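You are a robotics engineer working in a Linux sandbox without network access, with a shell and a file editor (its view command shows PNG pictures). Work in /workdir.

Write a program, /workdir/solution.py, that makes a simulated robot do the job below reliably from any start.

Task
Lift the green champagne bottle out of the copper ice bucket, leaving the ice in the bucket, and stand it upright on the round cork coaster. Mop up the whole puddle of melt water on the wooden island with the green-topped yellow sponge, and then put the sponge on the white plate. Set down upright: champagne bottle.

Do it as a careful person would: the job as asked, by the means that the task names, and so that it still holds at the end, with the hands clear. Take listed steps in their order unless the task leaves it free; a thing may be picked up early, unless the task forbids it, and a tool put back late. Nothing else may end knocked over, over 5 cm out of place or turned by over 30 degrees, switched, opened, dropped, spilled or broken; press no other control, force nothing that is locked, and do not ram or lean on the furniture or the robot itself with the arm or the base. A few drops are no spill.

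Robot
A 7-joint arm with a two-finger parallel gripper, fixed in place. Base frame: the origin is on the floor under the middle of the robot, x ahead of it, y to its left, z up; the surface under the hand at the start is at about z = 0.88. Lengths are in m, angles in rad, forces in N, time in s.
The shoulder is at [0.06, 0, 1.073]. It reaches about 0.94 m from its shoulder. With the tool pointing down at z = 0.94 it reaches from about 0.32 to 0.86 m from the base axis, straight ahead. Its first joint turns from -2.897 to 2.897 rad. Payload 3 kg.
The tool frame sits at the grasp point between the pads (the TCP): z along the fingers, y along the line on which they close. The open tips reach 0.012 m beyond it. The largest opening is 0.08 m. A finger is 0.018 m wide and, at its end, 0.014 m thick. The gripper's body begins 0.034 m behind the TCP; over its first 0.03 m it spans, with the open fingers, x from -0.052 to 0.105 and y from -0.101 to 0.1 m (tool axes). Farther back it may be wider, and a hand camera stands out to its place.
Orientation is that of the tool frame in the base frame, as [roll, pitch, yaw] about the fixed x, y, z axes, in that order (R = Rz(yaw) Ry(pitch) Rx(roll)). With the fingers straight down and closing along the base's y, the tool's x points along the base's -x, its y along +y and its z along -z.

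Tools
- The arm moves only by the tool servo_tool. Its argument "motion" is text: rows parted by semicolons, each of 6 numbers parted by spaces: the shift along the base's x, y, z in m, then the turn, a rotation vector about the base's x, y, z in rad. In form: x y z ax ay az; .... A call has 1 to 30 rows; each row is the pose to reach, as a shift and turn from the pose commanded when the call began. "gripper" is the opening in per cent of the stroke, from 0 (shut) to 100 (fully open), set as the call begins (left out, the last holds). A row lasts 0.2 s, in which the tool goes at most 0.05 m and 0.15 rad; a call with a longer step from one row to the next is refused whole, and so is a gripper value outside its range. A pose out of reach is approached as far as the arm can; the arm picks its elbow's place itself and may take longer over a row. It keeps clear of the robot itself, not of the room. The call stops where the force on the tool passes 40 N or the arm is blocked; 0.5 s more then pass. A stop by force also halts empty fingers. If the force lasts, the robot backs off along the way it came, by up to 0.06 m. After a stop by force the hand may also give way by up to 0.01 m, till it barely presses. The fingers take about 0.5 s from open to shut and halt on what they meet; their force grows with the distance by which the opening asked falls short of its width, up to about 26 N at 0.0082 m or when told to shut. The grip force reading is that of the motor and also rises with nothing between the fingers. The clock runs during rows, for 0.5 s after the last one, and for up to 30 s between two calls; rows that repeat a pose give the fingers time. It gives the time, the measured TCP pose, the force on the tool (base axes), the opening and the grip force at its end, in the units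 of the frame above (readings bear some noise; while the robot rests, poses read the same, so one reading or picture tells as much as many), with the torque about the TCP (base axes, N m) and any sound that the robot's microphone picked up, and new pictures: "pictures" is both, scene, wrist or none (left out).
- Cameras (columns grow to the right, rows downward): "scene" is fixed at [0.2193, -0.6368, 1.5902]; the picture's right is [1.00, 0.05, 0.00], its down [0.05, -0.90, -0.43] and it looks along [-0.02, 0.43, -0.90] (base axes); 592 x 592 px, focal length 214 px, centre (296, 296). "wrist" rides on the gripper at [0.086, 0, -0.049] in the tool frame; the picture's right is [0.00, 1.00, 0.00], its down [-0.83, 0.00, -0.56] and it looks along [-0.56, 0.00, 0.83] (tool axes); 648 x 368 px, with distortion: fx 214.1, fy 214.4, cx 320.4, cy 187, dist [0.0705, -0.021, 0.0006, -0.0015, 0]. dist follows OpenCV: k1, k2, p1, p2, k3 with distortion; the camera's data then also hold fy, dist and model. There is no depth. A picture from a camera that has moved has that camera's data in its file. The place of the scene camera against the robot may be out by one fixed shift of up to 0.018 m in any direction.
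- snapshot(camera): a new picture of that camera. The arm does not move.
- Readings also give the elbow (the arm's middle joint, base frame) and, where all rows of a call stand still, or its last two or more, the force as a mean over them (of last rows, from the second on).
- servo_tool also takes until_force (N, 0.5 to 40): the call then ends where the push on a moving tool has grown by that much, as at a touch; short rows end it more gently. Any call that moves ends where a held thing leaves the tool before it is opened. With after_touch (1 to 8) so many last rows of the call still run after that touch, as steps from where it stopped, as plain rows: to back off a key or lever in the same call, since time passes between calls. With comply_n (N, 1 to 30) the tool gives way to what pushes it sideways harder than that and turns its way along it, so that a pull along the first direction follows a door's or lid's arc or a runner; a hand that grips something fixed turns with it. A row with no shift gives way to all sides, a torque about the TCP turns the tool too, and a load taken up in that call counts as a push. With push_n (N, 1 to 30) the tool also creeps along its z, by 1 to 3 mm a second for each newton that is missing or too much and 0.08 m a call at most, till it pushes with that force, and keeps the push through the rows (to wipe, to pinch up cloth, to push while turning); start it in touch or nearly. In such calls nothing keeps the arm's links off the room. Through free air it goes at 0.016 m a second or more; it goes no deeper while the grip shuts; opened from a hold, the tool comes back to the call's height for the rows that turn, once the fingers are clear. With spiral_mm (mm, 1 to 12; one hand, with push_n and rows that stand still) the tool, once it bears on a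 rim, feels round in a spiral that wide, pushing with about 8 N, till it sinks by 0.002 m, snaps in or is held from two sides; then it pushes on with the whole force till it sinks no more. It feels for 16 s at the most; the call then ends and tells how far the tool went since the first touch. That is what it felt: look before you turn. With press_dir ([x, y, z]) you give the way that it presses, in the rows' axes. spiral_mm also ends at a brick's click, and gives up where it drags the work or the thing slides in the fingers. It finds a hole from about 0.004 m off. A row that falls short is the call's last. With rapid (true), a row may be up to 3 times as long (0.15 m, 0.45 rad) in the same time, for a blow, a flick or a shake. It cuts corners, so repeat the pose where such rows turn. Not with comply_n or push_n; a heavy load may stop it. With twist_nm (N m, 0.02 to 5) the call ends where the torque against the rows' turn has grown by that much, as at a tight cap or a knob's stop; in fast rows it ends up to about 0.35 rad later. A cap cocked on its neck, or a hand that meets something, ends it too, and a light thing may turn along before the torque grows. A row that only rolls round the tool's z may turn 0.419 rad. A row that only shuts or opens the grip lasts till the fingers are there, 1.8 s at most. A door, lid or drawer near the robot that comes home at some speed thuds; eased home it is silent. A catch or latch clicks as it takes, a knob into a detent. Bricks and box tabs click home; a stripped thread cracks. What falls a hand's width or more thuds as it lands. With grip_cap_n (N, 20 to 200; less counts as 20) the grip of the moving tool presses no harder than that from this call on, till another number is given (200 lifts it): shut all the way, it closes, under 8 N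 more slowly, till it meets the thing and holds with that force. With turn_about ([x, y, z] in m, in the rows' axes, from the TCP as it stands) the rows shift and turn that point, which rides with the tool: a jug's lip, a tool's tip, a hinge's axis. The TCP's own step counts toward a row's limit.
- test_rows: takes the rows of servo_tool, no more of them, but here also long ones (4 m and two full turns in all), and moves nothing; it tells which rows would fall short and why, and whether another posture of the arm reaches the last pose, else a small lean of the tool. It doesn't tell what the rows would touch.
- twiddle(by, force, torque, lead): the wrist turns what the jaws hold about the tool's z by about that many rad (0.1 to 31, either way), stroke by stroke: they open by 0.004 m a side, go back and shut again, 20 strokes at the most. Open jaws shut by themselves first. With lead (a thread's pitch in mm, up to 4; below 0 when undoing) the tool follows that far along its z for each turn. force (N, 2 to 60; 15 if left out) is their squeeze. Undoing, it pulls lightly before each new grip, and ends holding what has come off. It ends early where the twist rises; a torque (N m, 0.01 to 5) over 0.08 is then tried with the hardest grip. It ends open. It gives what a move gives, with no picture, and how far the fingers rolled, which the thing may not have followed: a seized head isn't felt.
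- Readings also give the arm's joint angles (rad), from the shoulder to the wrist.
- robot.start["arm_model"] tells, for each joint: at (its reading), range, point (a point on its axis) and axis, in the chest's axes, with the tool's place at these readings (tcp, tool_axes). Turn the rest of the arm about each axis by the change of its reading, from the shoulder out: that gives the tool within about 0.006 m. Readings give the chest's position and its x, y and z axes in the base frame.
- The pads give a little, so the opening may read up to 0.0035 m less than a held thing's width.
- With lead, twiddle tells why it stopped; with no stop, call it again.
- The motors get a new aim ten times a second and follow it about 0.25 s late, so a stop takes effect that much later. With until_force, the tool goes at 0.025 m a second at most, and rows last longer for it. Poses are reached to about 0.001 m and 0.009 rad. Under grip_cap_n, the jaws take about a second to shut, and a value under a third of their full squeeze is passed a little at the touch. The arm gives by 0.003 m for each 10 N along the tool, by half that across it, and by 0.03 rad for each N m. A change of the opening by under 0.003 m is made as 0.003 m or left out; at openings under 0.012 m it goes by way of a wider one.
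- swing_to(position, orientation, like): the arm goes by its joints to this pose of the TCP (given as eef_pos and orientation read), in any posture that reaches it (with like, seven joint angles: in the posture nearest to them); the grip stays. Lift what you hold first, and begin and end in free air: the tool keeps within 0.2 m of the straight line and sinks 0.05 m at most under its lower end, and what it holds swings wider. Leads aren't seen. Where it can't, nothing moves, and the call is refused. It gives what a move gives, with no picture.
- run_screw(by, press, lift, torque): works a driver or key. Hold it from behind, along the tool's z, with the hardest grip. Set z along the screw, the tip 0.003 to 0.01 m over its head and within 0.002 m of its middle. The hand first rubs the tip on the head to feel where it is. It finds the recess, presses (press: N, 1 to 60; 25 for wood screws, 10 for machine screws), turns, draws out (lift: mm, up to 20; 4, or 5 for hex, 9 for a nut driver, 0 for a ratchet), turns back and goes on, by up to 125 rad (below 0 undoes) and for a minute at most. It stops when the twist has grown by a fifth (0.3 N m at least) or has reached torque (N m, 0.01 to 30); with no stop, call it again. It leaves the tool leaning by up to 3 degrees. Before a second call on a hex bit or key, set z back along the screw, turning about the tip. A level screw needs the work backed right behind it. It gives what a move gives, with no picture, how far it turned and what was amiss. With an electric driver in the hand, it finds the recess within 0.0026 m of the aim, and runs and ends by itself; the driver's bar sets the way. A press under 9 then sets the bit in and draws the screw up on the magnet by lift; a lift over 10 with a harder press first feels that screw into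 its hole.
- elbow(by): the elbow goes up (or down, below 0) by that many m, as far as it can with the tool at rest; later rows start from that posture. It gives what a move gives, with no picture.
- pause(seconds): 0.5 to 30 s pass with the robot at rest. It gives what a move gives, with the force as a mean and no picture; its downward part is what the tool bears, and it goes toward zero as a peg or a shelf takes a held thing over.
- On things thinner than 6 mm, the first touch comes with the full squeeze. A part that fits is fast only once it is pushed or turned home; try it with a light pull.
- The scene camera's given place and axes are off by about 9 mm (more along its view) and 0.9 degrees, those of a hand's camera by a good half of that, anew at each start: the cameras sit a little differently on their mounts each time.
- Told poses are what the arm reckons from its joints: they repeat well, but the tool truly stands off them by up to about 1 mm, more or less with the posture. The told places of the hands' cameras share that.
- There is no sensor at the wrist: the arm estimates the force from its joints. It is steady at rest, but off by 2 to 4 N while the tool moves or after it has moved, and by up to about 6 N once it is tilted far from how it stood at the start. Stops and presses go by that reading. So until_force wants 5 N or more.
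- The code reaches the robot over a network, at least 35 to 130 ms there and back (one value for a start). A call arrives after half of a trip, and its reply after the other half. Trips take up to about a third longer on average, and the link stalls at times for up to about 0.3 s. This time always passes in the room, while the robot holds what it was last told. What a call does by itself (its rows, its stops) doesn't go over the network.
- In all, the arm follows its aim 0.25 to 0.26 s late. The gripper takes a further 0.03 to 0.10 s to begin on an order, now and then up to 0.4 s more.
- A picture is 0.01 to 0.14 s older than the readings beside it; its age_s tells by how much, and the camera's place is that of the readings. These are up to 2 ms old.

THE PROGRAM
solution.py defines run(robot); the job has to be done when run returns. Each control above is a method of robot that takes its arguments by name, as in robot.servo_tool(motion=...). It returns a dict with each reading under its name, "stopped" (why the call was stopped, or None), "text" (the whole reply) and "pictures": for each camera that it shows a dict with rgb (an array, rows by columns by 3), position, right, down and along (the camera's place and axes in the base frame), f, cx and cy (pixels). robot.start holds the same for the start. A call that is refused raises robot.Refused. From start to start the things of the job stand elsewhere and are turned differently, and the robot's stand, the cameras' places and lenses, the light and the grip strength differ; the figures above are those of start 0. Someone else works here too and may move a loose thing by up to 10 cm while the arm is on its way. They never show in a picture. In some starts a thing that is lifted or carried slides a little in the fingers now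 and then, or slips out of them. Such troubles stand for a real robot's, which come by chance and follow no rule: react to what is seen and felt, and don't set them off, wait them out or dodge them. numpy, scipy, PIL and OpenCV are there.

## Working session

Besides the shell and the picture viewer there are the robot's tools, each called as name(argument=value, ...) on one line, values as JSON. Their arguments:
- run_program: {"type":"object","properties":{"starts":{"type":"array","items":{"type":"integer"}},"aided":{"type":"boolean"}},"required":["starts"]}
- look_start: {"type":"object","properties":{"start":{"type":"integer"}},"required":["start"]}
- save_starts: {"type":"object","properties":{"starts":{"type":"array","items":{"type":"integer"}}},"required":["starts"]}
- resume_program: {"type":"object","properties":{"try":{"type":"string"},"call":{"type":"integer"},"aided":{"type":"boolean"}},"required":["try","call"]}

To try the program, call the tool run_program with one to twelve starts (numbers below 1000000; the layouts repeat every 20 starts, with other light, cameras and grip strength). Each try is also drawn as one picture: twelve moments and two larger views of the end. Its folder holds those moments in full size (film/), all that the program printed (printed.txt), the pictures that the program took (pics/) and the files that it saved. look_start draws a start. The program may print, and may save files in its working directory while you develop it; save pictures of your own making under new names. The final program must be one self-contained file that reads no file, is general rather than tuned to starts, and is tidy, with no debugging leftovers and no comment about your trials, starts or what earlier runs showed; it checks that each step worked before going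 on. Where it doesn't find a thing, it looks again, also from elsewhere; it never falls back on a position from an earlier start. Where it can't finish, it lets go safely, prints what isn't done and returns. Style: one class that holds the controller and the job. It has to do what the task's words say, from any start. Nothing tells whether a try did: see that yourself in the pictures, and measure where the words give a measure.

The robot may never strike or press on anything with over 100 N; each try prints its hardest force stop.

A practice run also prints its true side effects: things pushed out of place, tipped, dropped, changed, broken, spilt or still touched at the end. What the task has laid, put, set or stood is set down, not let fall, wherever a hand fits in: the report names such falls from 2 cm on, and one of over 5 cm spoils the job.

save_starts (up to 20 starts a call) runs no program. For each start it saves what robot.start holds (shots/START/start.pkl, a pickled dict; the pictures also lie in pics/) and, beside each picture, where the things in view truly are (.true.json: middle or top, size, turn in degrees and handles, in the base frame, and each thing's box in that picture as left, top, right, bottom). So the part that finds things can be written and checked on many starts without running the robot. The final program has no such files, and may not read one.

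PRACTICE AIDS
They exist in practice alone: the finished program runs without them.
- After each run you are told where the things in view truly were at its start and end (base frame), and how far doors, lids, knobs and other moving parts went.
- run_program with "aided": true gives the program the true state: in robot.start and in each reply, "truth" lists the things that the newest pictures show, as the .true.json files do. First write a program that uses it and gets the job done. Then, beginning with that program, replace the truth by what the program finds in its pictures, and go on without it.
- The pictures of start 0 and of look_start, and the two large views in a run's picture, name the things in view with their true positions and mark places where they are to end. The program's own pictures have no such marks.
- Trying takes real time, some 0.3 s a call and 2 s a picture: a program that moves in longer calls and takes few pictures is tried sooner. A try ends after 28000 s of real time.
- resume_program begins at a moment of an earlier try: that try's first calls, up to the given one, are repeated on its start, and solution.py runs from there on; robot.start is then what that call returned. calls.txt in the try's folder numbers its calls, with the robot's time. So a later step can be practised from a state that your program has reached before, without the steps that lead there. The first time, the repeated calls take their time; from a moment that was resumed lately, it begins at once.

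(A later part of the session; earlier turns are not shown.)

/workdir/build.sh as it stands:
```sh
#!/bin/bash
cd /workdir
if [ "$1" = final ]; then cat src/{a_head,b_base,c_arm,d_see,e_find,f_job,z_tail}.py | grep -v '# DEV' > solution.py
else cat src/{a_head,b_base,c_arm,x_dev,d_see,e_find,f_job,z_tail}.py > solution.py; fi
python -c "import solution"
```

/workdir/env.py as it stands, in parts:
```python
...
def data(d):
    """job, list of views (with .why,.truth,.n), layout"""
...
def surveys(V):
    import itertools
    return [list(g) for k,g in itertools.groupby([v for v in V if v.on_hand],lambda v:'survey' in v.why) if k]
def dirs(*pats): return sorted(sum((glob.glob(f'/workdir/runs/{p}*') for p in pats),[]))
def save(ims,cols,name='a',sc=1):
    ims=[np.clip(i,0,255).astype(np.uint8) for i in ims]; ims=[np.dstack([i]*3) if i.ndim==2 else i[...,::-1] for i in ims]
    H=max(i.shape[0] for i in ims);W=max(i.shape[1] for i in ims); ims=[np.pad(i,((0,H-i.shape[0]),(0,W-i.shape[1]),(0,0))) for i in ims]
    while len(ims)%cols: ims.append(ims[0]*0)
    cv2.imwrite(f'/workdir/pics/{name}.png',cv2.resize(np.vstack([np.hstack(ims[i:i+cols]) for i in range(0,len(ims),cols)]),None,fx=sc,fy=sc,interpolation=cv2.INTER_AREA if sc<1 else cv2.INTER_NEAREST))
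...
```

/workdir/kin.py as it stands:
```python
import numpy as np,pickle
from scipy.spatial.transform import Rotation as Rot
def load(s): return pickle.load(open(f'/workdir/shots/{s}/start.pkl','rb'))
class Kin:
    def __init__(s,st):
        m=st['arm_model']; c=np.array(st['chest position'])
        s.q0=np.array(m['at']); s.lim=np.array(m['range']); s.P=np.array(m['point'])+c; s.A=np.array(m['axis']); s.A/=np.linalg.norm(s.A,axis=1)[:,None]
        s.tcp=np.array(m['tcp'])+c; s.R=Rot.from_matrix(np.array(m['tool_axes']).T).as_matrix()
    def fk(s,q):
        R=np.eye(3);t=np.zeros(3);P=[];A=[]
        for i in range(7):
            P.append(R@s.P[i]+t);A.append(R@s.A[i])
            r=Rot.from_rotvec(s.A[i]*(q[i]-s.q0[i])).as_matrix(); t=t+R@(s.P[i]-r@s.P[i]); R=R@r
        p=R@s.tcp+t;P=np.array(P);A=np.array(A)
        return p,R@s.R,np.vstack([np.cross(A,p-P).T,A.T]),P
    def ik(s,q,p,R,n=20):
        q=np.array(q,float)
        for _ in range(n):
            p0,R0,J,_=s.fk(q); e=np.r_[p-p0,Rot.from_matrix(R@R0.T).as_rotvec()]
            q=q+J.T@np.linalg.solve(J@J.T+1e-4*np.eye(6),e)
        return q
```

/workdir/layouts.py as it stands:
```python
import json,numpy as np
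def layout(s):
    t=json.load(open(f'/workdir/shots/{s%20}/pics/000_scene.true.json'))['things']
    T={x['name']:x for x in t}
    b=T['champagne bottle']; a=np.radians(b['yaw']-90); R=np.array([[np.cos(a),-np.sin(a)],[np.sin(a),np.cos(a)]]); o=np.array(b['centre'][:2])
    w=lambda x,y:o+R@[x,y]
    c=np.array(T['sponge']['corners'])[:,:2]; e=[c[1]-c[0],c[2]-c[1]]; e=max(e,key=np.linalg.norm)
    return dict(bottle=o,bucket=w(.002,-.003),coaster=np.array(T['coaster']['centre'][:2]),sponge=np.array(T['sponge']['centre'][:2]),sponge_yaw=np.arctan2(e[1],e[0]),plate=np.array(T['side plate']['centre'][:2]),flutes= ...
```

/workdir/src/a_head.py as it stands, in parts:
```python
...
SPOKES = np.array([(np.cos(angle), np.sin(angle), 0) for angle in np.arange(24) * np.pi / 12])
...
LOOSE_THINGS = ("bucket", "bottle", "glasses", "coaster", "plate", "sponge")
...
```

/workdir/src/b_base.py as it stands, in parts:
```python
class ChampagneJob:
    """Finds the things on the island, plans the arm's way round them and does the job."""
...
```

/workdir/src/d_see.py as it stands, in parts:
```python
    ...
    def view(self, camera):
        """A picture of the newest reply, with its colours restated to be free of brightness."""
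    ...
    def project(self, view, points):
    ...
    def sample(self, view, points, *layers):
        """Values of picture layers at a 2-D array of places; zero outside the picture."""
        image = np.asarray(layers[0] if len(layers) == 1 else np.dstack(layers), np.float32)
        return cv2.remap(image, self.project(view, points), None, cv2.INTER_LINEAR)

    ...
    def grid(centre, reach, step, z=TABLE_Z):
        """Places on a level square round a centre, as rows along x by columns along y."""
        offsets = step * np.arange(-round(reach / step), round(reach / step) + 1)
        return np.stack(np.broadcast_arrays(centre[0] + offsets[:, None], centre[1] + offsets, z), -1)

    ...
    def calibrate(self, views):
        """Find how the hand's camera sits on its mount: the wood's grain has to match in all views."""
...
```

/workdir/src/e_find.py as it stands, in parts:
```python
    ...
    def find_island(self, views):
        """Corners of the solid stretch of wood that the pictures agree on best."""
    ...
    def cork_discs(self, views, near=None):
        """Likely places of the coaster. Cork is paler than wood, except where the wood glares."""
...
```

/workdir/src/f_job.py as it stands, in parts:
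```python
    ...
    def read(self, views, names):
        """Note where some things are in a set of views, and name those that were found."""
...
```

View /workdir/pics/b.png

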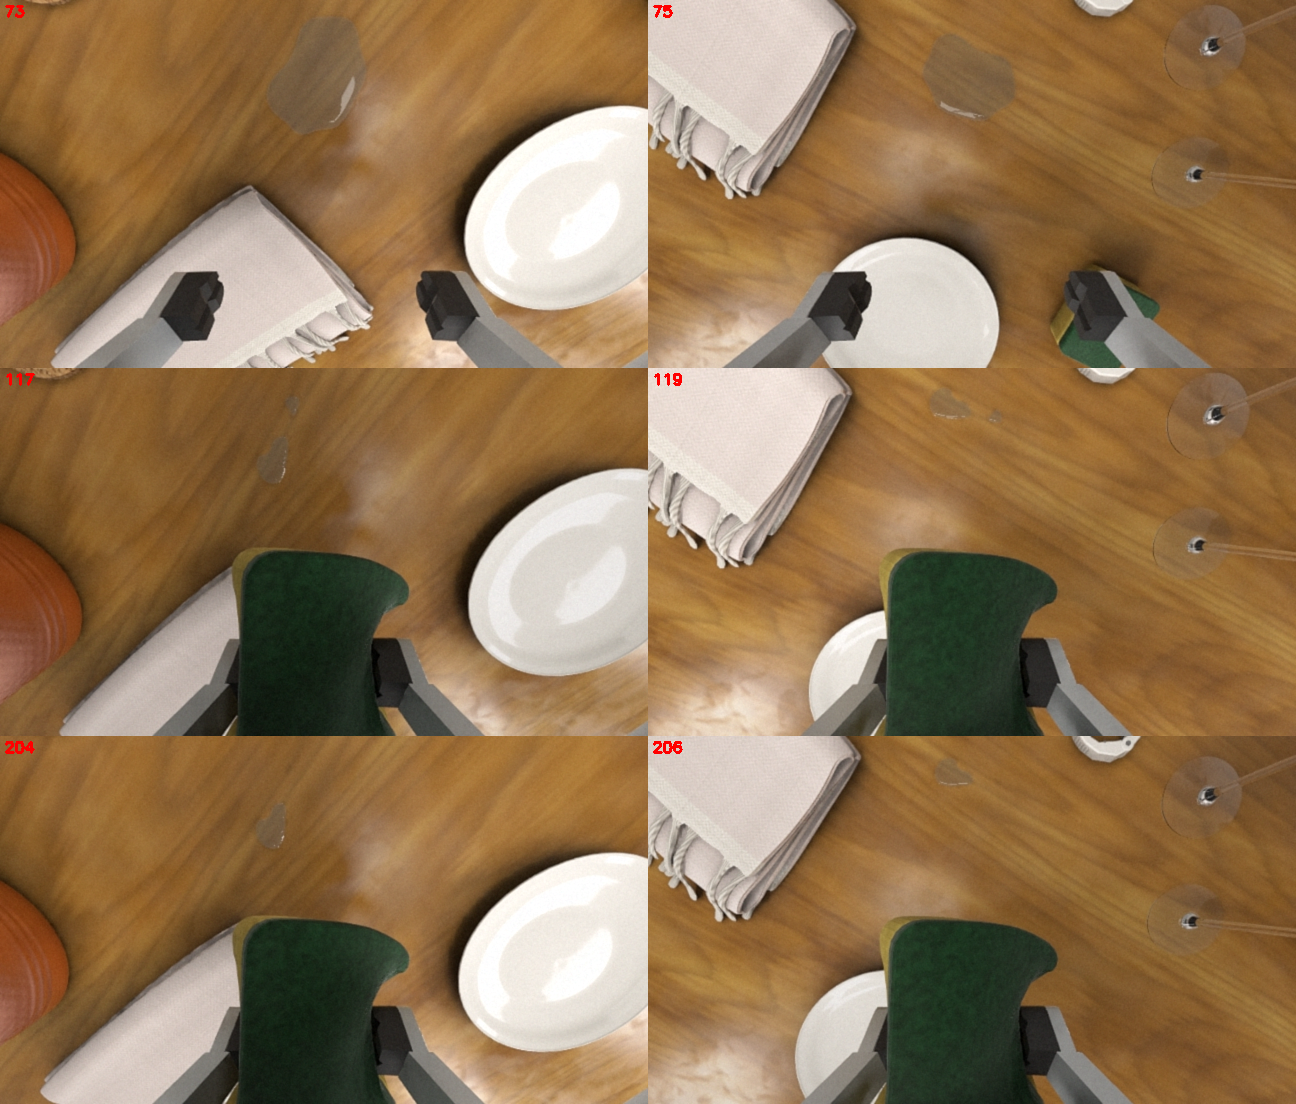

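```bash
cd /workdir && cat >> env.py <<'EOF'
import json
def fdata(d):
    """like data(), from pics/ of a final-build run"""
    s=int(d.split('start')[-1]); L=layout(s)
    r0=pickle.load(open(sorted(glob.glob('/workdir/runs/041_start303/r*.pkl'))[0],'rb')); j=ChampagneJob(SimpleNamespace(start=r0))
    p0=json.load(open(d+'/pics/000_wrist.json')); A=lambda p:np.array([p[k] for k in('right','down','along')])
    C=np.array([[0,1,0],[-.829,0,-.559],[-.559,0,.829]]); V=[]
    for f in sorted(glob.glob(d+'/pics/*_wrist.json')):
        p=json.load(open(f)); p['rgb']=cv2.imread(f[:-4]+'png')[...,::-1].copy()
        j.rot=Rotation.from_matrix(A(p).T@C).as_matrix(); j.pos=p['position']-j.rot@[.086,0,-.049]; j.reply={'pictures':{'wrist':p}}; j.tilt=None; j.width=.08
        v=j.view('wrist'); held=v.green[230:340,280:360].mean()>.7 and j.pos[2]>.94
        if held: j.tilt=.5; j.width=.04; v=j.view('wrist')
        v.held=held; v.n=int(f[-14:-11]); v.pos=j.pos; v.rot=j.rot; v.why=['survey']*int(j.pos[2]>1.35 and v.n>0); V.append(v)
    j.tilt=None; S=surveys(V); j.island=j.find_island(S[0][:6])
    if os.path.exists(d+'/mount.npy'): j.mount=np.load(d+'/mount.npy')
    else: j.calibrate(S[0][:6]); np.save(d+'/mount.npy',j.mount)
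    return j,V,L
EOF
cat > t15.py <<'EOF'
from env import *
ims=[]
for d in dirs(*sys.argv[1:]):
    j,V,L=fdata(d); S=surveys(V); j.read(S[0][:6],LOOSE_THINGS+('puddle',)); P=j.grid(L['puddle'],.1,.001)
    def sees(v):
        u=j.project(v,np.r_[L['puddle'],.88][None])[0]; return v.pos[2]<1.25 and v.pos[2]>1 and abs(u[0]-320)<45 and abs(u[1]-91)<45
    U=[v for v in V if sees(v)]; A=[v for v in U if not v.held][:2]; B=[v for v in U if v.held]
    print(d[-12:],'surveys',[len(s) for s in S],'wipes',len(B)/2,'puddle',j.puddle.mean(0)-L['puddle'],len(j.puddle),flush=True); B=B[-2:]
    m=np.uint8(spatial.KDTree(j.puddle).query(P[...,:2])[0]<.0025)
    for k in range(4):
        v=(A+[None]*2)[k] if k<2 else (B+[None]*2)[k-2]
        im=np.zeros((201,201,3),np.uint8) if v is None else j.sample(v,P,v.rgb).astype(np.uint8)
        if k==0: cv2.drawContours(im,cv2.findContours(m,0,1)[0],-1,(255,0,0),1)
        cv2.putText(im,d.split('start')[-1]+(' before' if k<2 else ' after'),(3,14),0,.45,(255,255,255),1); ims.append(im)
save(ims,8)
EOF
python t15.py 042
```

```text
_start501200 surveys [6, 6, 6] wipes 1.5 puddle [0.003 0.   ] 549
_start502304 surveys [6, 6] wipes 6.0 puddle [-0.003  0.004] 602
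_start503408 surveys [6, 6] wipes 1.5 puddle [-0.003  0.002] 611
_start504509 surveys [6, 6] wipes 1.5 puddle [0.002 0.009] 565
_start505610 surveys [6, 6] wipes 1.5 puddle [-0.005  0.002] 585
_start506711 surveys [6, 6, 6] wipes 1.5 puddle [0.003 0.005] 654
_start507813 surveys [6, 6] wipes 1.5 puddle [-0.004  0.001] 590
_start508914 surveys [6, 6] wipes 1.5 puddle [-0.004  0.003] 571
_start509016 surveys [6, 6] wipes 1.5 puddle [-0.003  0.006] 595
_start510117 surveys [6, 6] wipes 1.5 puddle [-0.007 -0.001] 509
_start511219 surveys [6, 6, 6, 6] wipes 1.5 puddle [0.002 0.004] 669
_start512305 surveys [6, 6, 6, 6] wipes 1.5 puddle [-0.006  0.001] 618
```

View /workdir/pics/a.png

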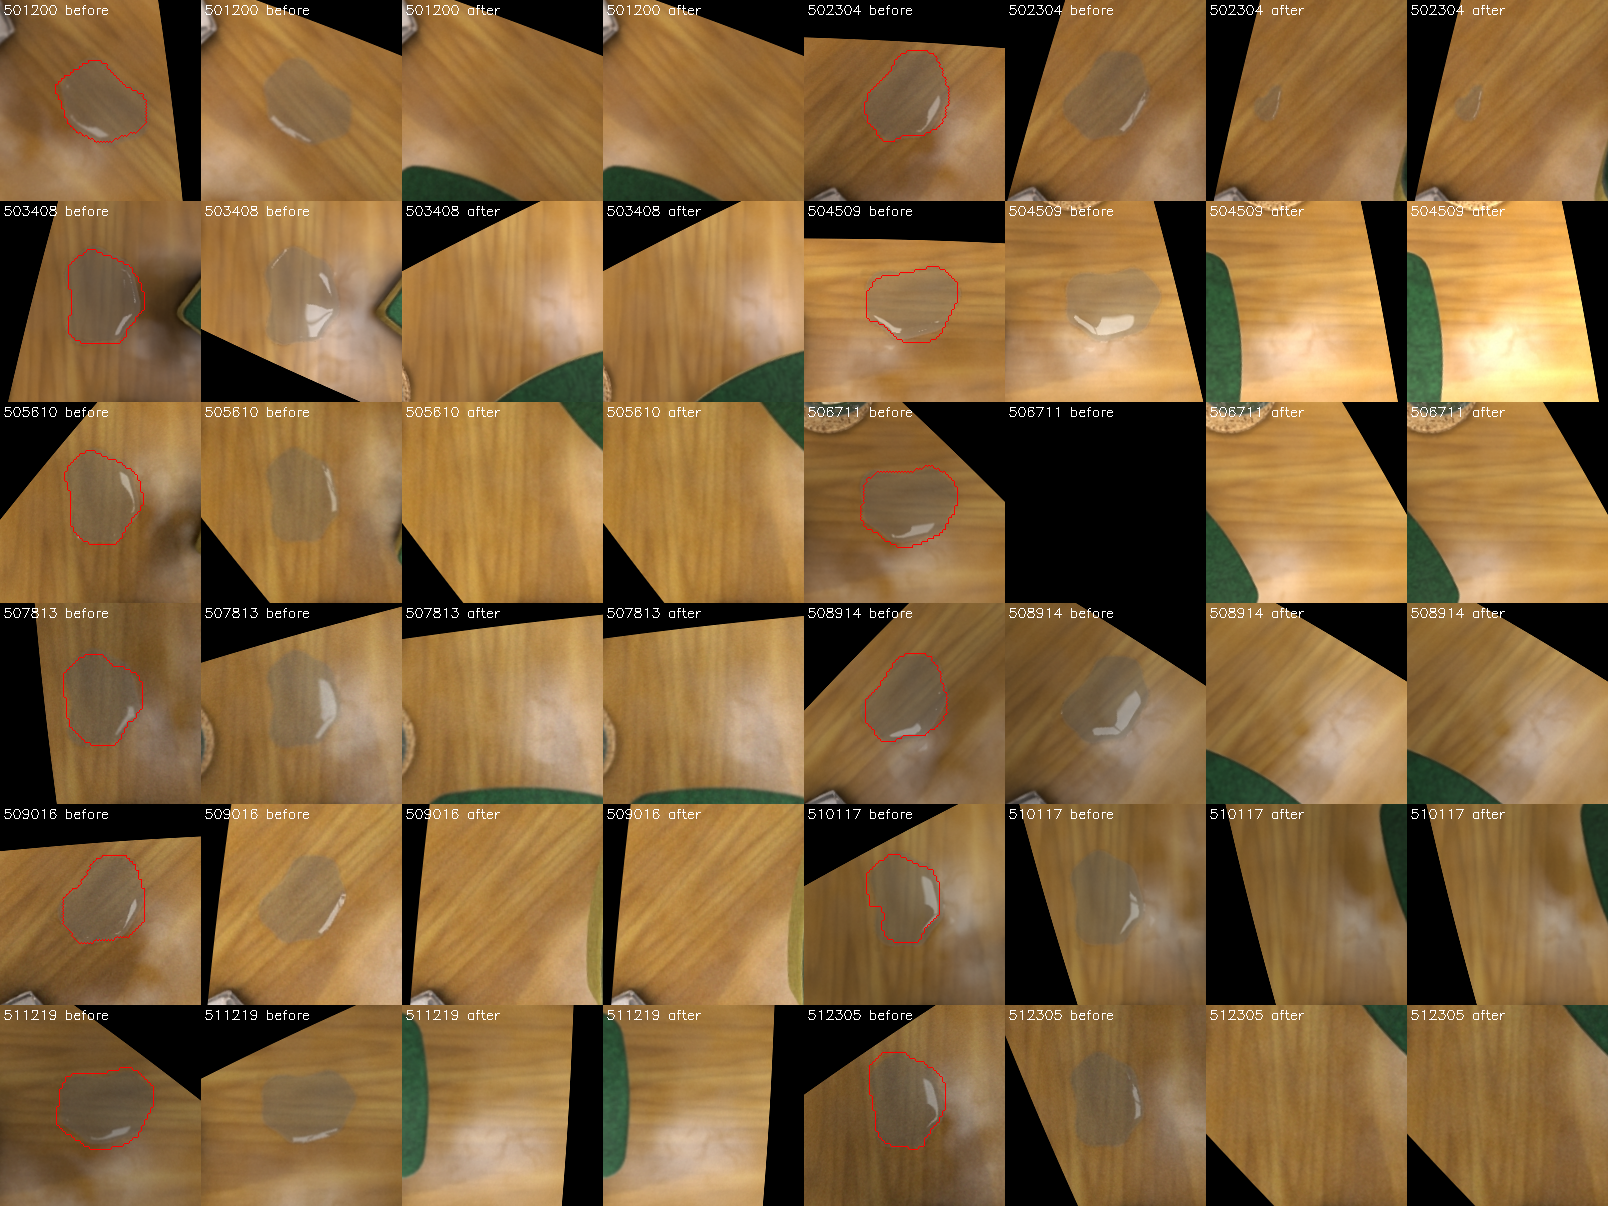

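View /workdir/runs/042_start506711/film.png

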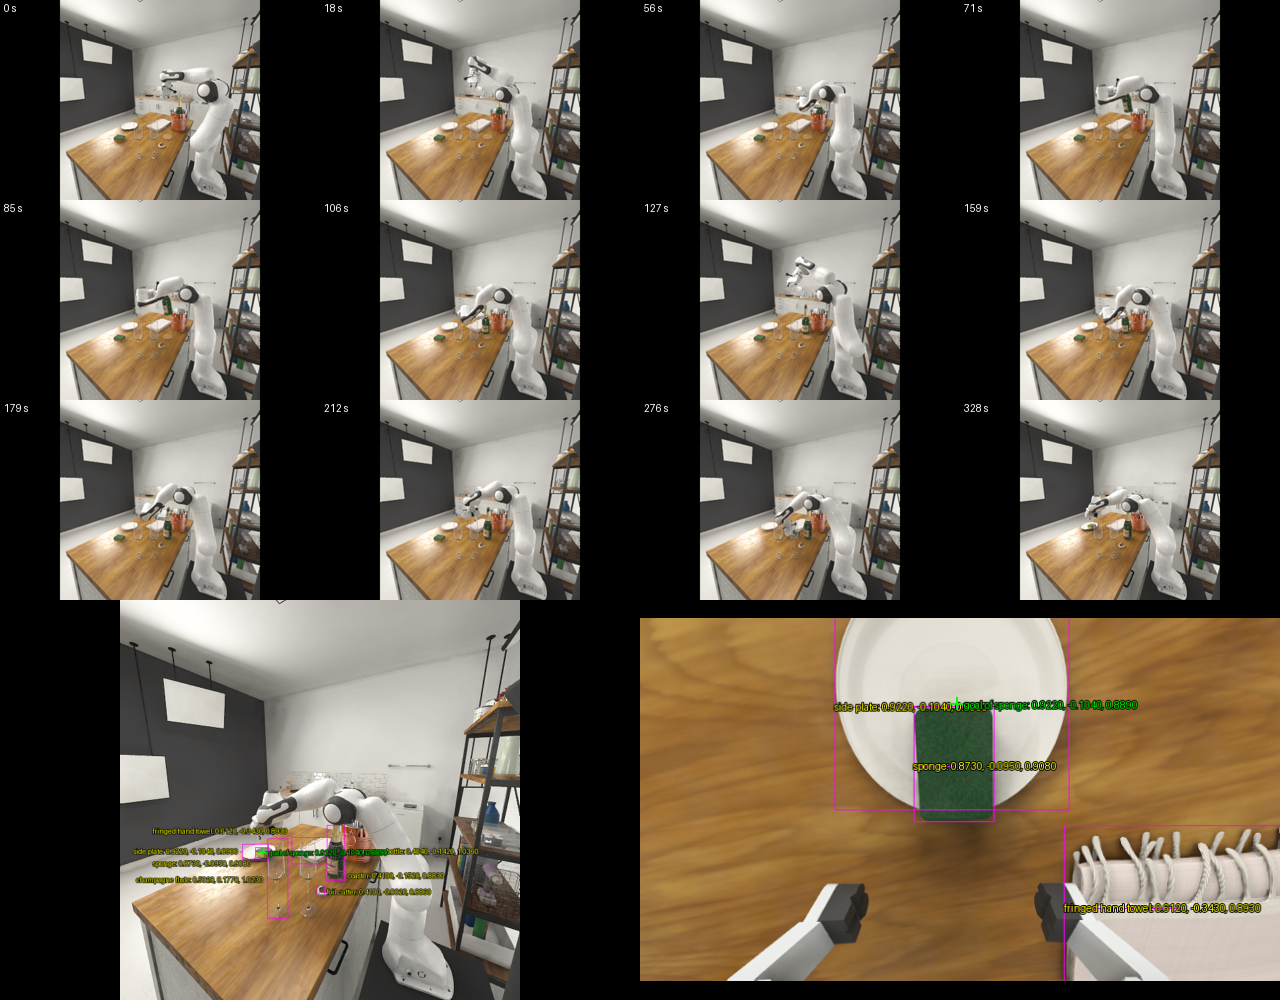

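```bash
cd /workdir && sed -n 17,62p runs/042_start506711/calls.txt | tr '\n' ';'; ls runs/042_start506711/pics | grep png | tr '\n' ' '; cp solution.py final042.py; cat > solution.py <<'EOF'
def run(robot):
    s = robot.start
    print({k: s.get(k) for k in ("time_s", "eef_pos", "ft_force", "torque", "gripper_width", "grasp_force", "stopped", "heard")})
    raise SystemError("readings only")
EOF
cat mkres.py
```

```text
17 50.4 s servo_tool;18 54.2 s servo_tool;19 56.1 s servo_tool;20 58.3 s servo_tool;21 61.2 s servo_tool;22 65.2 s servo_tool;23 70.5 s servo_tool;24 75.5 s servo_tool;25 78.6 s servo_tool;26 79.4 s servo_tool;27 84.8 s servo_tool;28 87.0 s servo_tool;29 91.4 s servo_tool;30 94.5 s servo_tool;31 95.7 s servo_tool;32 99.0 s servo_tool;33 99.8 s servo_tool;34 100.5 s servo_tool;35 101.3 s servo_tool;36 103.9 s servo_tool;37 105.6 s servo_tool;38 107.8 s servo_tool;39 109.7 s swing_to;40 111.4 s swing_to;41 112.1 s servo_tool;42 113.9 s swing_to;43 114.7 s servo_tool;44 116.2 s swing_to;45 116.9 s servo_tool;46 120.2 s swing_to;47 121.0 s servo_tool;48 122.7 s swing_to;49 124.5 s swing_to;50 125.3 s servo_tool;51 126.8 s swing_to;52 127.5 s servo_tool;53 144.6 s swing_to;54 146.6 s swing_to;55 147.5 s swing_to;56 149.0 s swing_to;57 149.8 s servo_tool;58 150.6 s servo_tool;59 154.5 s servo_tool;60 156.4 s servo_tool;61 158.6 s servo_tool;62 161.9 s servo_tool;000_scene.png 000_wrist.png 003_wrist.png 006_wrist.png 008_wrist.png 011_wrist.png 014_wrist.png 016_wrist.png 020_scene.png 021_wrist.png 034_scene.png 054_wrist.png 056_wrist.png 058_wrist.png 061_wrist.png 064_wrist.png 067_wrist.png 073_scene.png 074_wrist.png 085_scene.png 096_wrist.png 098_wrist.png 101_wrist.png 103_wrist.png 105_wrist.png 107_wrist.png 110_wrist.png 112_wrist.png 117_wrist.png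 119_wrist.png 122_wrist.png 128_wrist.png 149_wrist.png 151_wrist.png 153_wrist.png 154_wrist.png 159_wrist.png 161_wrist.png 165_wrist.png # mkres.py rundir placed 'code'  -> solution.py that restores the state and runs code
import sys,os
from env import *
d='/workdir/runs/'+sys.argv[1]; j,V,L=data(d); known(j,L,int(sys.argv[2]))
W=surveys(V)[0][:6]; b=j.bottle; known(j,L); j.puddle=j.find_puddle(W); j.bottle=b
st={n:getattr(j,n) for n in LOOSE_THINGS+('puddle','island','mount')}
r0=pickle.load(open(d+'/r000.pkl','rb')); r0['pictures']={}
os.system('./build.sh'); s=open('solution.py').read().split('def run(robot):')[0]
s+=f'''def run(robot):
    import pickle
    r0,st=pickle.loads({pickle.dumps((r0,st))!r})
    self=ChampagneJob(SimpleNamespace(start=r0)); self.robot=robot; vars(self).update(st); self.note(robot.start)
'''+''.join('    '+l+'\n' for l in sys.argv[3].split('\n'))
open('solution.py','w').write(s)
```

```bash
cd /workdir && cat > t16.py <<'EOF'
from env import *
ims=[]
for d in dirs(*sys.argv[1:]):
    j,V,L=fdata(d); S=surveys(V); j.read(S[0][:6],LOOSE_THINGS); print(d[-7:],'coaster',j.coaster,'bottle',j.bottle); b0=j.bottle
    fs=sorted(glob.glob(d+'/pics/*_scene.json'))[1:]
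    for k,f in enumerate(fs):
        p=json.load(open(f)); p['rgb']=cv2.imread(f[:-4]+'png')[...,::-1].copy(); j.reply={'pictures':{'scene':p}}; v=j.view('scene')
        u=j.project(v,j.coaster[None])[0].astype(int); im=cv2.resize(cv2.getRectSubPix(p['rgb'],(130,130),(float(u[0]),float(u[1]))),None,fx=3,fy=3,interpolation=cv2.INTER_CUBIC)
        for b in (b0,j.coaster):
            j.bottle=b; D=j.cork_discs([v],j.coaster); print('  ',f[-14:-11],[(round(float(s),2),(q-j.coaster)[:2].round(3).tolist()) for s,q in D if s>.2])
        for s,q in D:
            if s>.5: w=(j.project(v,q+.05*SPOKES)-u+65)*3; [cv2.circle(im,tuple(map(int,x)),1,(255,0,0)) for x in w]
        cv2.putText(im,d[-6:]+' '+f[-14:-11],(3,14),0,.5,(255,0,0),1); ims.append(im)
    while len(ims)%4: ims.append(ims[0]*0)
    for s in S[1:]: j.read(s[:6],LOOSE_THINGS); print('   survey bottle',j.bottle)
save(ims,4)
EOF
python t16.py 042_start506711 042_start501200 042_start511219 042_start512305
```

```text
t501200 coaster [ 0.095 -0.327  0.886] bottle [-0.013 -0.538  0.97 ]
   025 [(0.87, [-0.018, 0.009]), (0.53, [-0.114, -0.082]), (0.43, [-0.088, -0.119])]
   025 [(0.62, [-0.021, 0.009]), (0.53, [-0.114, -0.082]), (0.43, [-0.088, -0.119])]
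   059 [(0.87, [-0.018, 0.009]), (0.53, [-0.115, -0.082]), (0.43, [-0.088, -0.119])]
   059 [(0.62, [-0.021, 0.009]), (0.53, [-0.115, -0.082]), (0.43, [-0.088, -0.119])]
   072 [(0.53, [-0.114, -0.083]), (0.52, [-0.016, 0.007]), (0.43, [-0.088, -0.12])]
   072 [(0.53, [-0.114, -0.083]), (0.58, [-0.021, 0.009]), (0.43, [-0.088, -0.12])]
   survey bottle [-0.018 -0.537  0.97 ]
   survey bottle [ 0.1   -0.331  0.886]
t506711 coaster [ 0.413 -0.152  0.886] bottle [ 0.372 -0.39   0.97 ]
   020 [(0.87, [0.025, -0.0]), (0.56, [0.185, 0.023]), (0.57, [0.15, 0.07]), (0.22, [0.18, -0.048]), (0.23, [0.067, 0.135])]
   020 [(0.71, [0.025, -0.0]), (0.56, [0.185, 0.023]), (0.57, [0.15, 0.07]), (0.22, [0.18, -0.048])]
   034 [(0.62, [0.025, -0.001]), (0.51, [0.108, -0.05]), (0.55, [0.185, 0.024]), (0.54, [0.148, 0.074]), (0.5, [0.13, -0.085])]
   034 [(0.69, [0.028, -0.002]), (0.62, [0.059, -0.063]), (0.58, [0.085, -0.101]), (0.55, [0.185, 0.024]), (0.54, [0.148, 0.074])]
   073 [(0.86, [0.023, 0.002]), (0.52, [0.121, -0.115]), (0.51, [0.149, 0.072]), (0.27, [0.174, -0.126]), (0.51, [0.186, 0.023])]
   073 [(0.71, [0.024, -0.0]), (0.51, [0.149, 0.072]), (0.33, [0.129, -0.116]), (0.2, [0.139, -0.049]), (0.51, [0.186, 0.023])]
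   085 [(0.54, [0.101, -0.048]), (0.61, [0.122, -0.089]), (0.58, [0.026, 0.001]), (0.54, [0.185, 0.023]), (0.5, [0.148, 0.073])]
   085 [(0.68, [0.03, -0.002]), (0.58, [0.059, -0.054]), (0.54, [0.185, 0.023]), (0.5, [0.148, 0.073]), (0.58, [0.079, -0.081])]
   survey bottle [ 0.471 -0.226  0.886]
   survey bottle [ 0.406 -0.142  0.886]
t511219 coaster [ 0.307 -0.137  0.886] bottle [ 0.373 -0.388  0.97 ]
   020 [(0.86, [-0.001, -0.028]), (0.3, [-0.002, -0.076])]
   020 [(0.77, [-0.001, -0.026]), (0.25, [0.038, 0.111]), (0.3, [-0.002, -0.076])]
   061 [(0.86, [-0.001, -0.028]), (0.32, [-0.007, -0.146]), (0.27, [0.007, -0.067])]
   061 [(0.77, [-0.001, -0.026]), (0.22, [0.036, 0.111]), (0.32, [-0.007, -0.146]), (0.27, [0.007, -0.067])]
   112 [(0.86, [-0.001, -0.028]), (0.3, [-0.003, -0.079])]
   112 [(0.77, [-0.001, -0.026]), (0.24, [0.038, 0.106]), (0.3, [-0.003, -0.079])]
   124 [(0.32, [0.074, -0.09]), (0.31, [0.001, -0.026]), (0.37, [-0.009, -0.149])]
   124 [(0.49, [0.001, -0.026]), (0.32, [0.074, -0.09]), (0.37, [-0.009, -0.149]), (0.23, [0.049, 0.021])]
   survey bottle [ 0.372 -0.388  0.97 ]
   survey bottle [ 0.376 -0.382  0.97 ]
   survey bottle [ 0.31  -0.139  0.886]
t512305 coaster [0.404 0.35  0.886] bottle [0.641 0.37  0.97 ]
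   025 [(0.87, [-0.019, 0.015]), (0.5, [0.158, -0.02])]
   025 [(0.8, [-0.018, 0.014]), (0.5, [0.158, -0.02])]
   057 [(0.87, [-0.019, 0.015]), (0.47, [0.157, -0.022])]
   057 [(0.8, [-0.018, 0.014]), (0.47, [0.157, -0.022])]
   089 [(0.87, [-0.019, 0.015]), (0.48, [0.157, -0.022])]
   089 [(0.8, [-0.018, 0.014]), (0.48, [0.157, -0.022]), (0.22, [-0.007, -0.028])]
   101 [(0.47, [0.157, -0.021]), (0.47, [-0.017, 0.014])]
   101 [(0.76, [-0.017, 0.014]), (0.47, [0.157, -0.021]), (0.38, [-0.032, -0.043])]
   survey bottle [0.639 0.362 0.97 ]
   survey bottle [0.638 0.357 0.97 ]
   survey bottle [0.408 0.355 0.886]
```

View /workdir/pics/a.png

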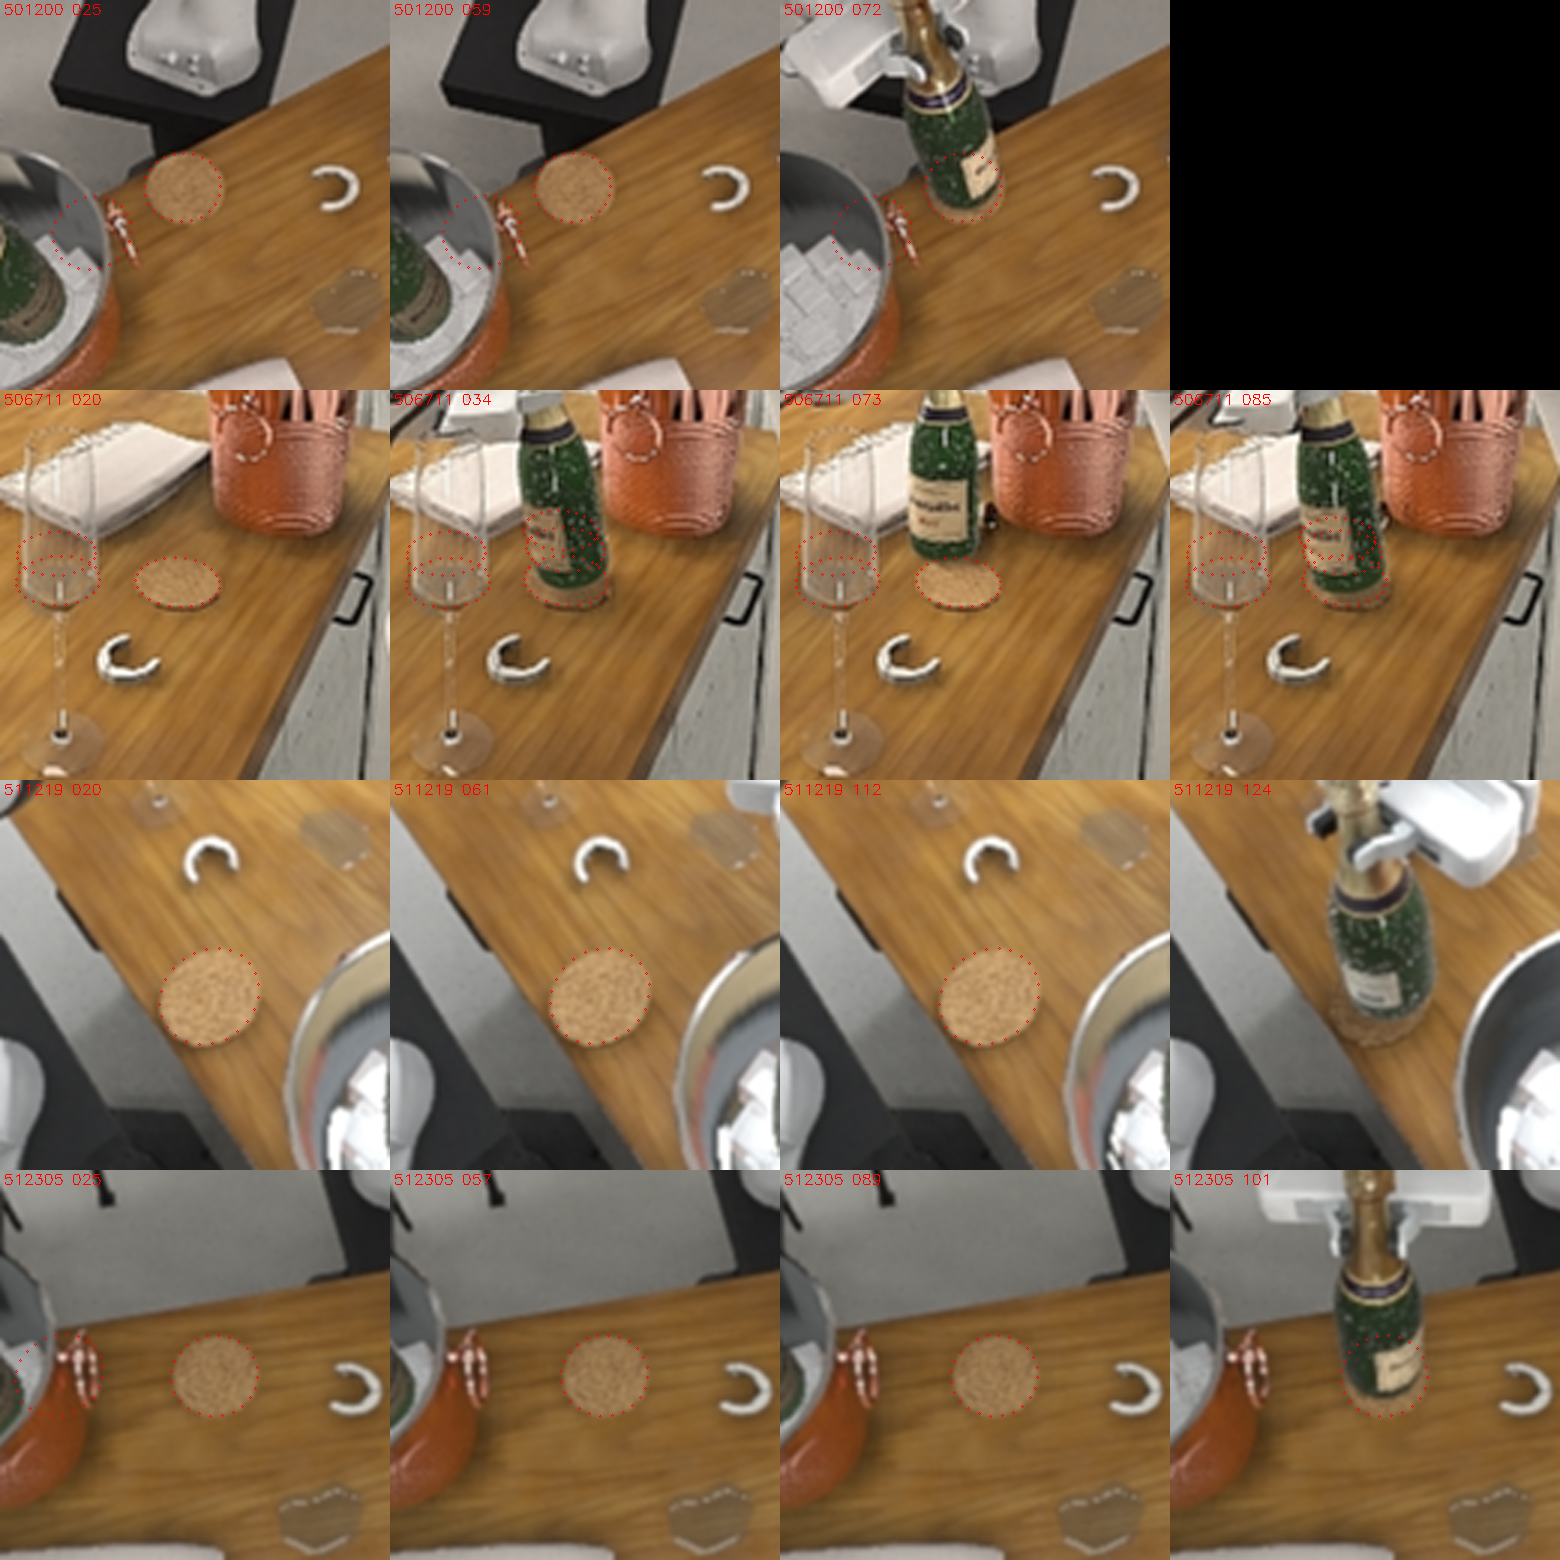

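resume_program(try="042_start506711", call=26)

```text
start 506711: the program crashed; ended at 79 s after 0 calls; force stops 0; side effects: champagne is still touched; picture: runs/043_start506711/film.png
truly, at the start (base frame, m): champagne bottle middle [0.371, -0.39, 1.12], turned 90.0 degrees; coaster middle [0.411, -0.152, 0.883], turned 171.0 degrees; sponge middle [0.802, 0.128, 0.896]; side plate middle [0.922, -0.104, 0.89], turned 61.0 degrees; foil hood middle [0.376, -0.389, 1.273], turned 90.0 degrees; right bucket ring handle middle [0.381, -0.272, 1.033], turned to 0.1 degrees (shut 0.0, open 150.0); copper ice bucket middle [0.372, -0.393, 0.993], turned 86.0 degrees; ice cube middle [0.404, -0.337, 0.944], turned 155.0 degrees; ice cube middle [0.361, -0.328, 0.948], turned -168.0 degrees; ice cube middle [0.329, -0.351, 0.948], turned -168.0 degrees; ice cube middle [0.432, -0.405, 0.937], turned 80.0 degrees; ice cube middle [0.417, -0.353, 0.905], turned 127.0 degrees; champagne flute middle [0.401, 0.115, 1.023], turned 90.0 degrees; ice cube middle [0.389, -0.374, 0.905], turned 127.0 degrees; ice cube middle [0.345, -0.351, 0.905], turned 127.0 degrees; ice cube middle [0.421, -0.396, 0.901], turned 42.0 degrees
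truly, at the end (base frame, m): champagne bottle middle [0.432, -0.143, 1.047], turned 87.0 degrees; coaster middle [0.411, -0.152, 0.883], turned 171.0 degrees; sponge middle [0.802, 0.128, 0.896]; side plate middle [0.922, -0.104, 0.89], turned 61.0 degrees; champagne cork middle [0.457, -0.131, 1.193], turned 87.0 degrees; foil hood middle [0.462, -0.13, 1.197], turned 87.0 degrees; wire cork cage middle [0.458, -0.13, 1.198], turned 87.0 degrees; right bucket ring handle middle [0.38, -0.272, 1.033], turned to 0.1 degrees (shut 0.0, open 150.0); champagne flute middle [0.401, 0.115, 1.023], turned 90.0 degrees; foil cutter middle [0.41, -0.002, 0.886], turned -110.0 degrees; foil cutter jaw middle [0.384, 0.012, 0.886], turned to -0.0 degrees (shut 0.0, open 22.0); copper ice bucket middle [0.372, -0.393, 0.993], turned 86.0 degrees; champagne flute middle [0.502, 0.177, 1.023], turned 90.0 degrees; fringed hand towel middle [0.612, -0.343, 0.893], its own corners [[0.713, -0.505, 0.882], [0.708, -0.506, 0.886], [0.699, -0.497, 0.894], [0.7, -0.498, 0.898]], 15% lying open
truly, parts that move: right bucket ring handle turns from 0 (shut) to 150 (open) degrees: 0.1 at the start, 0.1 to 0.1 on the way, 0.1 at the end; foil cutter jaw turns from 0 (shut) to 22 (open) degrees: -0 at the start, -0 to -0 on the way, -0 at the end
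{'time_s': 79.4, 'eef_pos': [0.432, -0.143, 1.1245], 'ft_force': [-1.5, 0.0, -18.7], 'torque': [0.24, -0.29, 0.13], 'gripper_width': 0.0342, 'grasp_force': 38.7, 'stopped': None, 'heard': None}
Traceback (most recent call last):
  File "solution.py", line 4, in run
    raise SystemError("readings only")
SystemError: readings only
```

resume_program(try="042_start506711", call=30)

```text
start 506711: the program crashed; ended at 95 s after 0 calls; force stops 0; side effects: champagne is still touched; picture: runs/044_start506711/film.png
truly, at the start (base frame, m): champagne bottle middle [0.371, -0.39, 1.12], turned 90.0 degrees; coaster middle [0.411, -0.152, 0.883], turned 171.0 degrees; sponge middle [0.802, 0.128, 0.896]; side plate middle [0.922, -0.104, 0.89], turned 61.0 degrees; foil hood middle [0.376, -0.389, 1.273], turned 90.0 degrees; right bucket ring handle middle [0.381, -0.272, 1.033], turned to 0.1 degrees (shut 0.0, open 150.0); copper ice bucket middle [0.372, -0.393, 0.993], turned 86.0 degrees; ice cube middle [0.404, -0.337, 0.944], turned 155.0 degrees; ice cube middle [0.361, -0.328, 0.948], turned -168.0 degrees; ice cube middle [0.329, -0.351, 0.948], turned -168.0 degrees; ice cube middle [0.432, -0.405, 0.937], turned 80.0 degrees; ice cube middle [0.417, -0.353, 0.905], turned 127.0 degrees; champagne flute middle [0.401, 0.115, 1.023], turned 90.0 degrees; ice cube middle [0.389, -0.374, 0.905], turned 127.0 degrees; ice cube middle [0.345, -0.351, 0.905], turned 127.0 degrees; ice cube middle [0.421, -0.396, 0.901], turned 42.0 degrees
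truly, at the end (base frame, m): champagne bottle middle [0.462, -0.201, 1.046], turned 104.0 degrees; coaster middle [0.411, -0.152, 0.883], turned 171.0 degrees; sponge middle [0.802, 0.128, 0.896]; side plate middle [0.922, -0.104, 0.89], turned 61.0 degrees; champagne cork middle [0.481, -0.181, 1.192], turned 104.0 degrees; foil hood middle [0.486, -0.179, 1.196], turned 104.0 degrees; wire cork cage middle [0.482, -0.181, 1.197], turned 104.0 degrees; right bucket ring handle middle [0.38, -0.272, 1.033], turned to 0.1 degrees (shut 0.0, open 150.0); copper ice bucket middle [0.372, -0.393, 0.993], turned 86.0 degrees; fringed hand towel middle [0.612, -0.343, 0.893], its own corners [[0.713, -0.505, 0.882], [0.708, -0.506, 0.886], [0.699, -0.497, 0.894], [0.7, -0.498, 0.898]], 15% lying open; foil cutter middle [0.41, -0.002, 0.886], turned -110.0 degrees; foil cutter jaw middle [0.384, 0.012, 0.886], turned to -0.0 degrees (shut 0.0, open 22.0); champagne flute middle [0.401, 0.115, 1.023], turned 90.0 degrees; champagne flute middle [0.502, 0.177, 1.023], turned 90.0 degrees
truly, parts that move: right bucket ring handle turns from 0 (shut) to 150 (open) degrees: 0.1 at the start, 0.1 to 0.1 on the way, 0.1 at the end; foil cutter jaw turns from 0 (shut) to 22 (open) degrees: -0 at the start, -0 to -0 on the way, -0 at the end
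{'time_s': 94.5, 'eef_pos': [0.4616, -0.2003, 1.1237], 'ft_force': [-1.1, 0.8, -18.7], 'torque': [0.27, -0.15, 0.35], 'gripper_width': 0.0342, 'grasp_force': 38.7, 'stopped': None, 'heard': None}
Traceback (most recent call last):
  File "solution.py", line 4, in run
    raise SystemError("readings only")
SystemError: readings only
```

resume_program(try="042_start506711", call=36)

```text
start 506711: the program crashed; ended at 104 s after 0 calls; force stops 0; side effects: champagne is still touched; picture: runs/045_start506711/film.png
truly, at the start (base frame, m): champagne bottle middle [0.371, -0.39, 1.12], turned 90.0 degrees; coaster middle [0.411, -0.152, 0.883], turned 171.0 degrees; sponge middle [0.802, 0.128, 0.896]; side plate middle [0.922, -0.104, 0.89], turned 61.0 degrees; foil hood middle [0.376, -0.389, 1.273], turned 90.0 degrees; right bucket ring handle middle [0.381, -0.272, 1.033], turned to 0.1 degrees (shut 0.0, open 150.0); copper ice bucket middle [0.372, -0.393, 0.993], turned 86.0 degrees; ice cube middle [0.404, -0.337, 0.944], turned 155.0 degrees; ice cube middle [0.361, -0.328, 0.948], turned -168.0 degrees; ice cube middle [0.329, -0.351, 0.948], turned -168.0 degrees; ice cube middle [0.432, -0.405, 0.937], turned 80.0 degrees; ice cube middle [0.417, -0.353, 0.905], turned 127.0 degrees; champagne flute middle [0.401, 0.115, 1.023], turned 90.0 degrees; ice cube middle [0.389, -0.374, 0.905], turned 127.0 degrees; ice cube middle [0.345, -0.351, 0.905], turned 127.0 degrees; ice cube middle [0.421, -0.396, 0.901], turned 42.0 degrees
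truly, at the end (base frame, m): champagne bottle middle [0.452, -0.229, 1.033], turned 109.0 degrees; coaster middle [0.411, -0.151, 0.883], turned 171.0 degrees; sponge middle [0.802, 0.128, 0.896]; side plate middle [0.922, -0.104, 0.89], turned 61.0 degrees; foil hood middle [0.461, -0.24, 1.185], turned 109.0 degrees; right bucket ring handle middle [0.38, -0.272, 1.033], turned to 0.1 degrees (shut 0.0, open 150.0); copper ice bucket middle [0.372, -0.393, 0.993], turned 86.0 degrees; fringed hand towel middle [0.612, -0.343, 0.893], its own corners [[0.713, -0.505, 0.882], [0.708, -0.506, 0.886], [0.699, -0.497, 0.894], [0.7, -0.498, 0.898]], 15% lying open; foil cutter middle [0.41, -0.002, 0.886], turned -110.0 degrees; foil cutter jaw middle [0.384, 0.012, 0.886], turned to -0.0 degrees (shut 0.0, open 22.0); champagne flute middle [0.401, 0.115, 1.023], turned 90.0 degrees; champagne flute middle [0.502, 0.177, 1.023], turned 90.0 degrees; left island drawer middle [0.453, -0.425, 0.716], slid to 0.0 (shut 0.0, open 0.33)
truly, parts that move: right bucket ring handle turns from 0 (shut) to 150 (open) degrees: 0.1 at the start, 0.1 to 0.1 on the way, 0.1 at the end; foil cutter jaw turns from 0 (shut) to 22 (open) degrees: -0 at the start, -0 to -0 on the way, -0 at the end; left island drawer slides from 0 (shut) to 330 (open) mm: 0 at the start, 0 to 0 on the way, 0 at the end
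{'time_s': 103.9, 'eef_pos': [0.4391, -0.222, 1.1138], 'ft_force': [0.9, -2.5, -1.6], 'torque': [0.03, -0.07, -0.02], 'gripper_width': 0.08, 'grasp_force': 0.0, 'stopped': None, 'heard': None}
Traceback (most recent call last):
  File "solution.py", line 4, in run
    raise SystemError("readings only")
SystemError: readings only
```

resume_program(try="042_start506711", call=38)

```text
start 506711: the program crashed; ended at 108 s after 0 calls; force stops 0; side effects: champagne foil tipped; harm booked: foil torn (champagne, law fizz: 0 to 1); champagne foil was pushed out of place; champagne foil came off; champagne foil was dropped, not set down; picture: runs/046_start506711/film.png
truly, at the start (base frame, m): champagne bottle middle [0.371, -0.39, 1.12], turned 90.0 degrees; coaster middle [0.411, -0.152, 0.883], turned 171.0 degrees; sponge middle [0.802, 0.128, 0.896]; side plate middle [0.922, -0.104, 0.89], turned 61.0 degrees; foil hood middle [0.376, -0.389, 1.273], turned 90.0 degrees; right bucket ring handle middle [0.381, -0.272, 1.033], turned to 0.1 degrees (shut 0.0, open 150.0); copper ice bucket middle [0.372, -0.393, 0.993], turned 86.0 degrees; ice cube middle [0.404, -0.337, 0.944], turned 155.0 degrees; ice cube middle [0.361, -0.328, 0.948], turned -168.0 degrees; ice cube middle [0.329, -0.351, 0.948], turned -168.0 degrees; ice cube middle [0.432, -0.405, 0.937], turned 80.0 degrees; ice cube middle [0.417, -0.353, 0.905], turned 127.0 degrees; champagne flute middle [0.401, 0.115, 1.023], turned 90.0 degrees; ice cube middle [0.389, -0.374, 0.905], turned 127.0 degrees; ice cube middle [0.345, -0.351, 0.905], turned 127.0 degrees; ice cube middle [0.421, -0.396, 0.901], turned 42.0 degrees
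truly, at the end (base frame, m): champagne bottle middle [0.469, -0.223, 1.033], turned 127.0 degrees; coaster middle [0.41, -0.152, 0.883], turned 172.0 degrees; sponge middle [0.802, 0.128, 0.896]; side plate middle [0.922, -0.104, 0.89], turned 61.0 degrees; wire cork cage middle [0.478, -0.233, 1.185], turned 127.0 degrees; wire cage loop middle [0.466, -0.218, 1.182], turned to 0.0 degrees (shut 0.0, open 1080.0); champagne cork middle [0.478, -0.233, 1.181], turned 127.0 degrees; right bucket ring handle middle [0.38, -0.272, 1.033], turned to 0.1 degrees (shut 0.0, open 150.0); copper ice bucket middle [0.372, -0.393, 0.993], turned 86.0 degrees; champagne flute middle [0.401, 0.115, 1.023], turned 90.0 degrees; foil hood middle [0.443, -0.281, 0.895], turned 91.0 degrees; ice cube middle [0.329, -0.351, 0.948], turned -169.0 degrees; ice cube middle [0.388, -0.403, 0.948], turned -173.0 degrees; ice cube middle [0.347, -0.384, 0.948], turned -169.0 degrees; ice cube middle [0.354, -0.419, 0.948], turned -169.0 degrees; ice cube middle [0.31, -0.391, 0.936], turned 102.0 degrees
truly, parts that move: right bucket ring handle turns from 0 (shut) to 150 (open) degrees: 0.1 at the start, 0.1 to 0.1 on the way, 0.1 at the end; foil cutter jaw turns from 0 (shut) to 22 (open) degrees: -0 at the start, -0 to -0 on the way, -0 at the end; left island drawer slides from 0 (shut) to 330 (open) mm: 0 at the start, 0 to 0 on the way, 0 at the end; wire cage loop turns from 0 (shut) to 1080 (open) degrees: 0 at the start, 0 to 0 on the way, 0 at the end
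{'time_s': 107.8, 'eef_pos': [0.4764, -0.1877, 1.281], 'ft_force': [-1.9, 0.3, -3.3], 'torque': [-0.18, -0.02, 0.16], 'gripper_width': 0.08, 'grasp_force': 0.0, 'stopped': None, 'heard': 'pop, thud'}
Traceback (most recent call last):
  File "solution.py", line 4, in run
    raise SystemError("readings only")
SystemError: readings only
```

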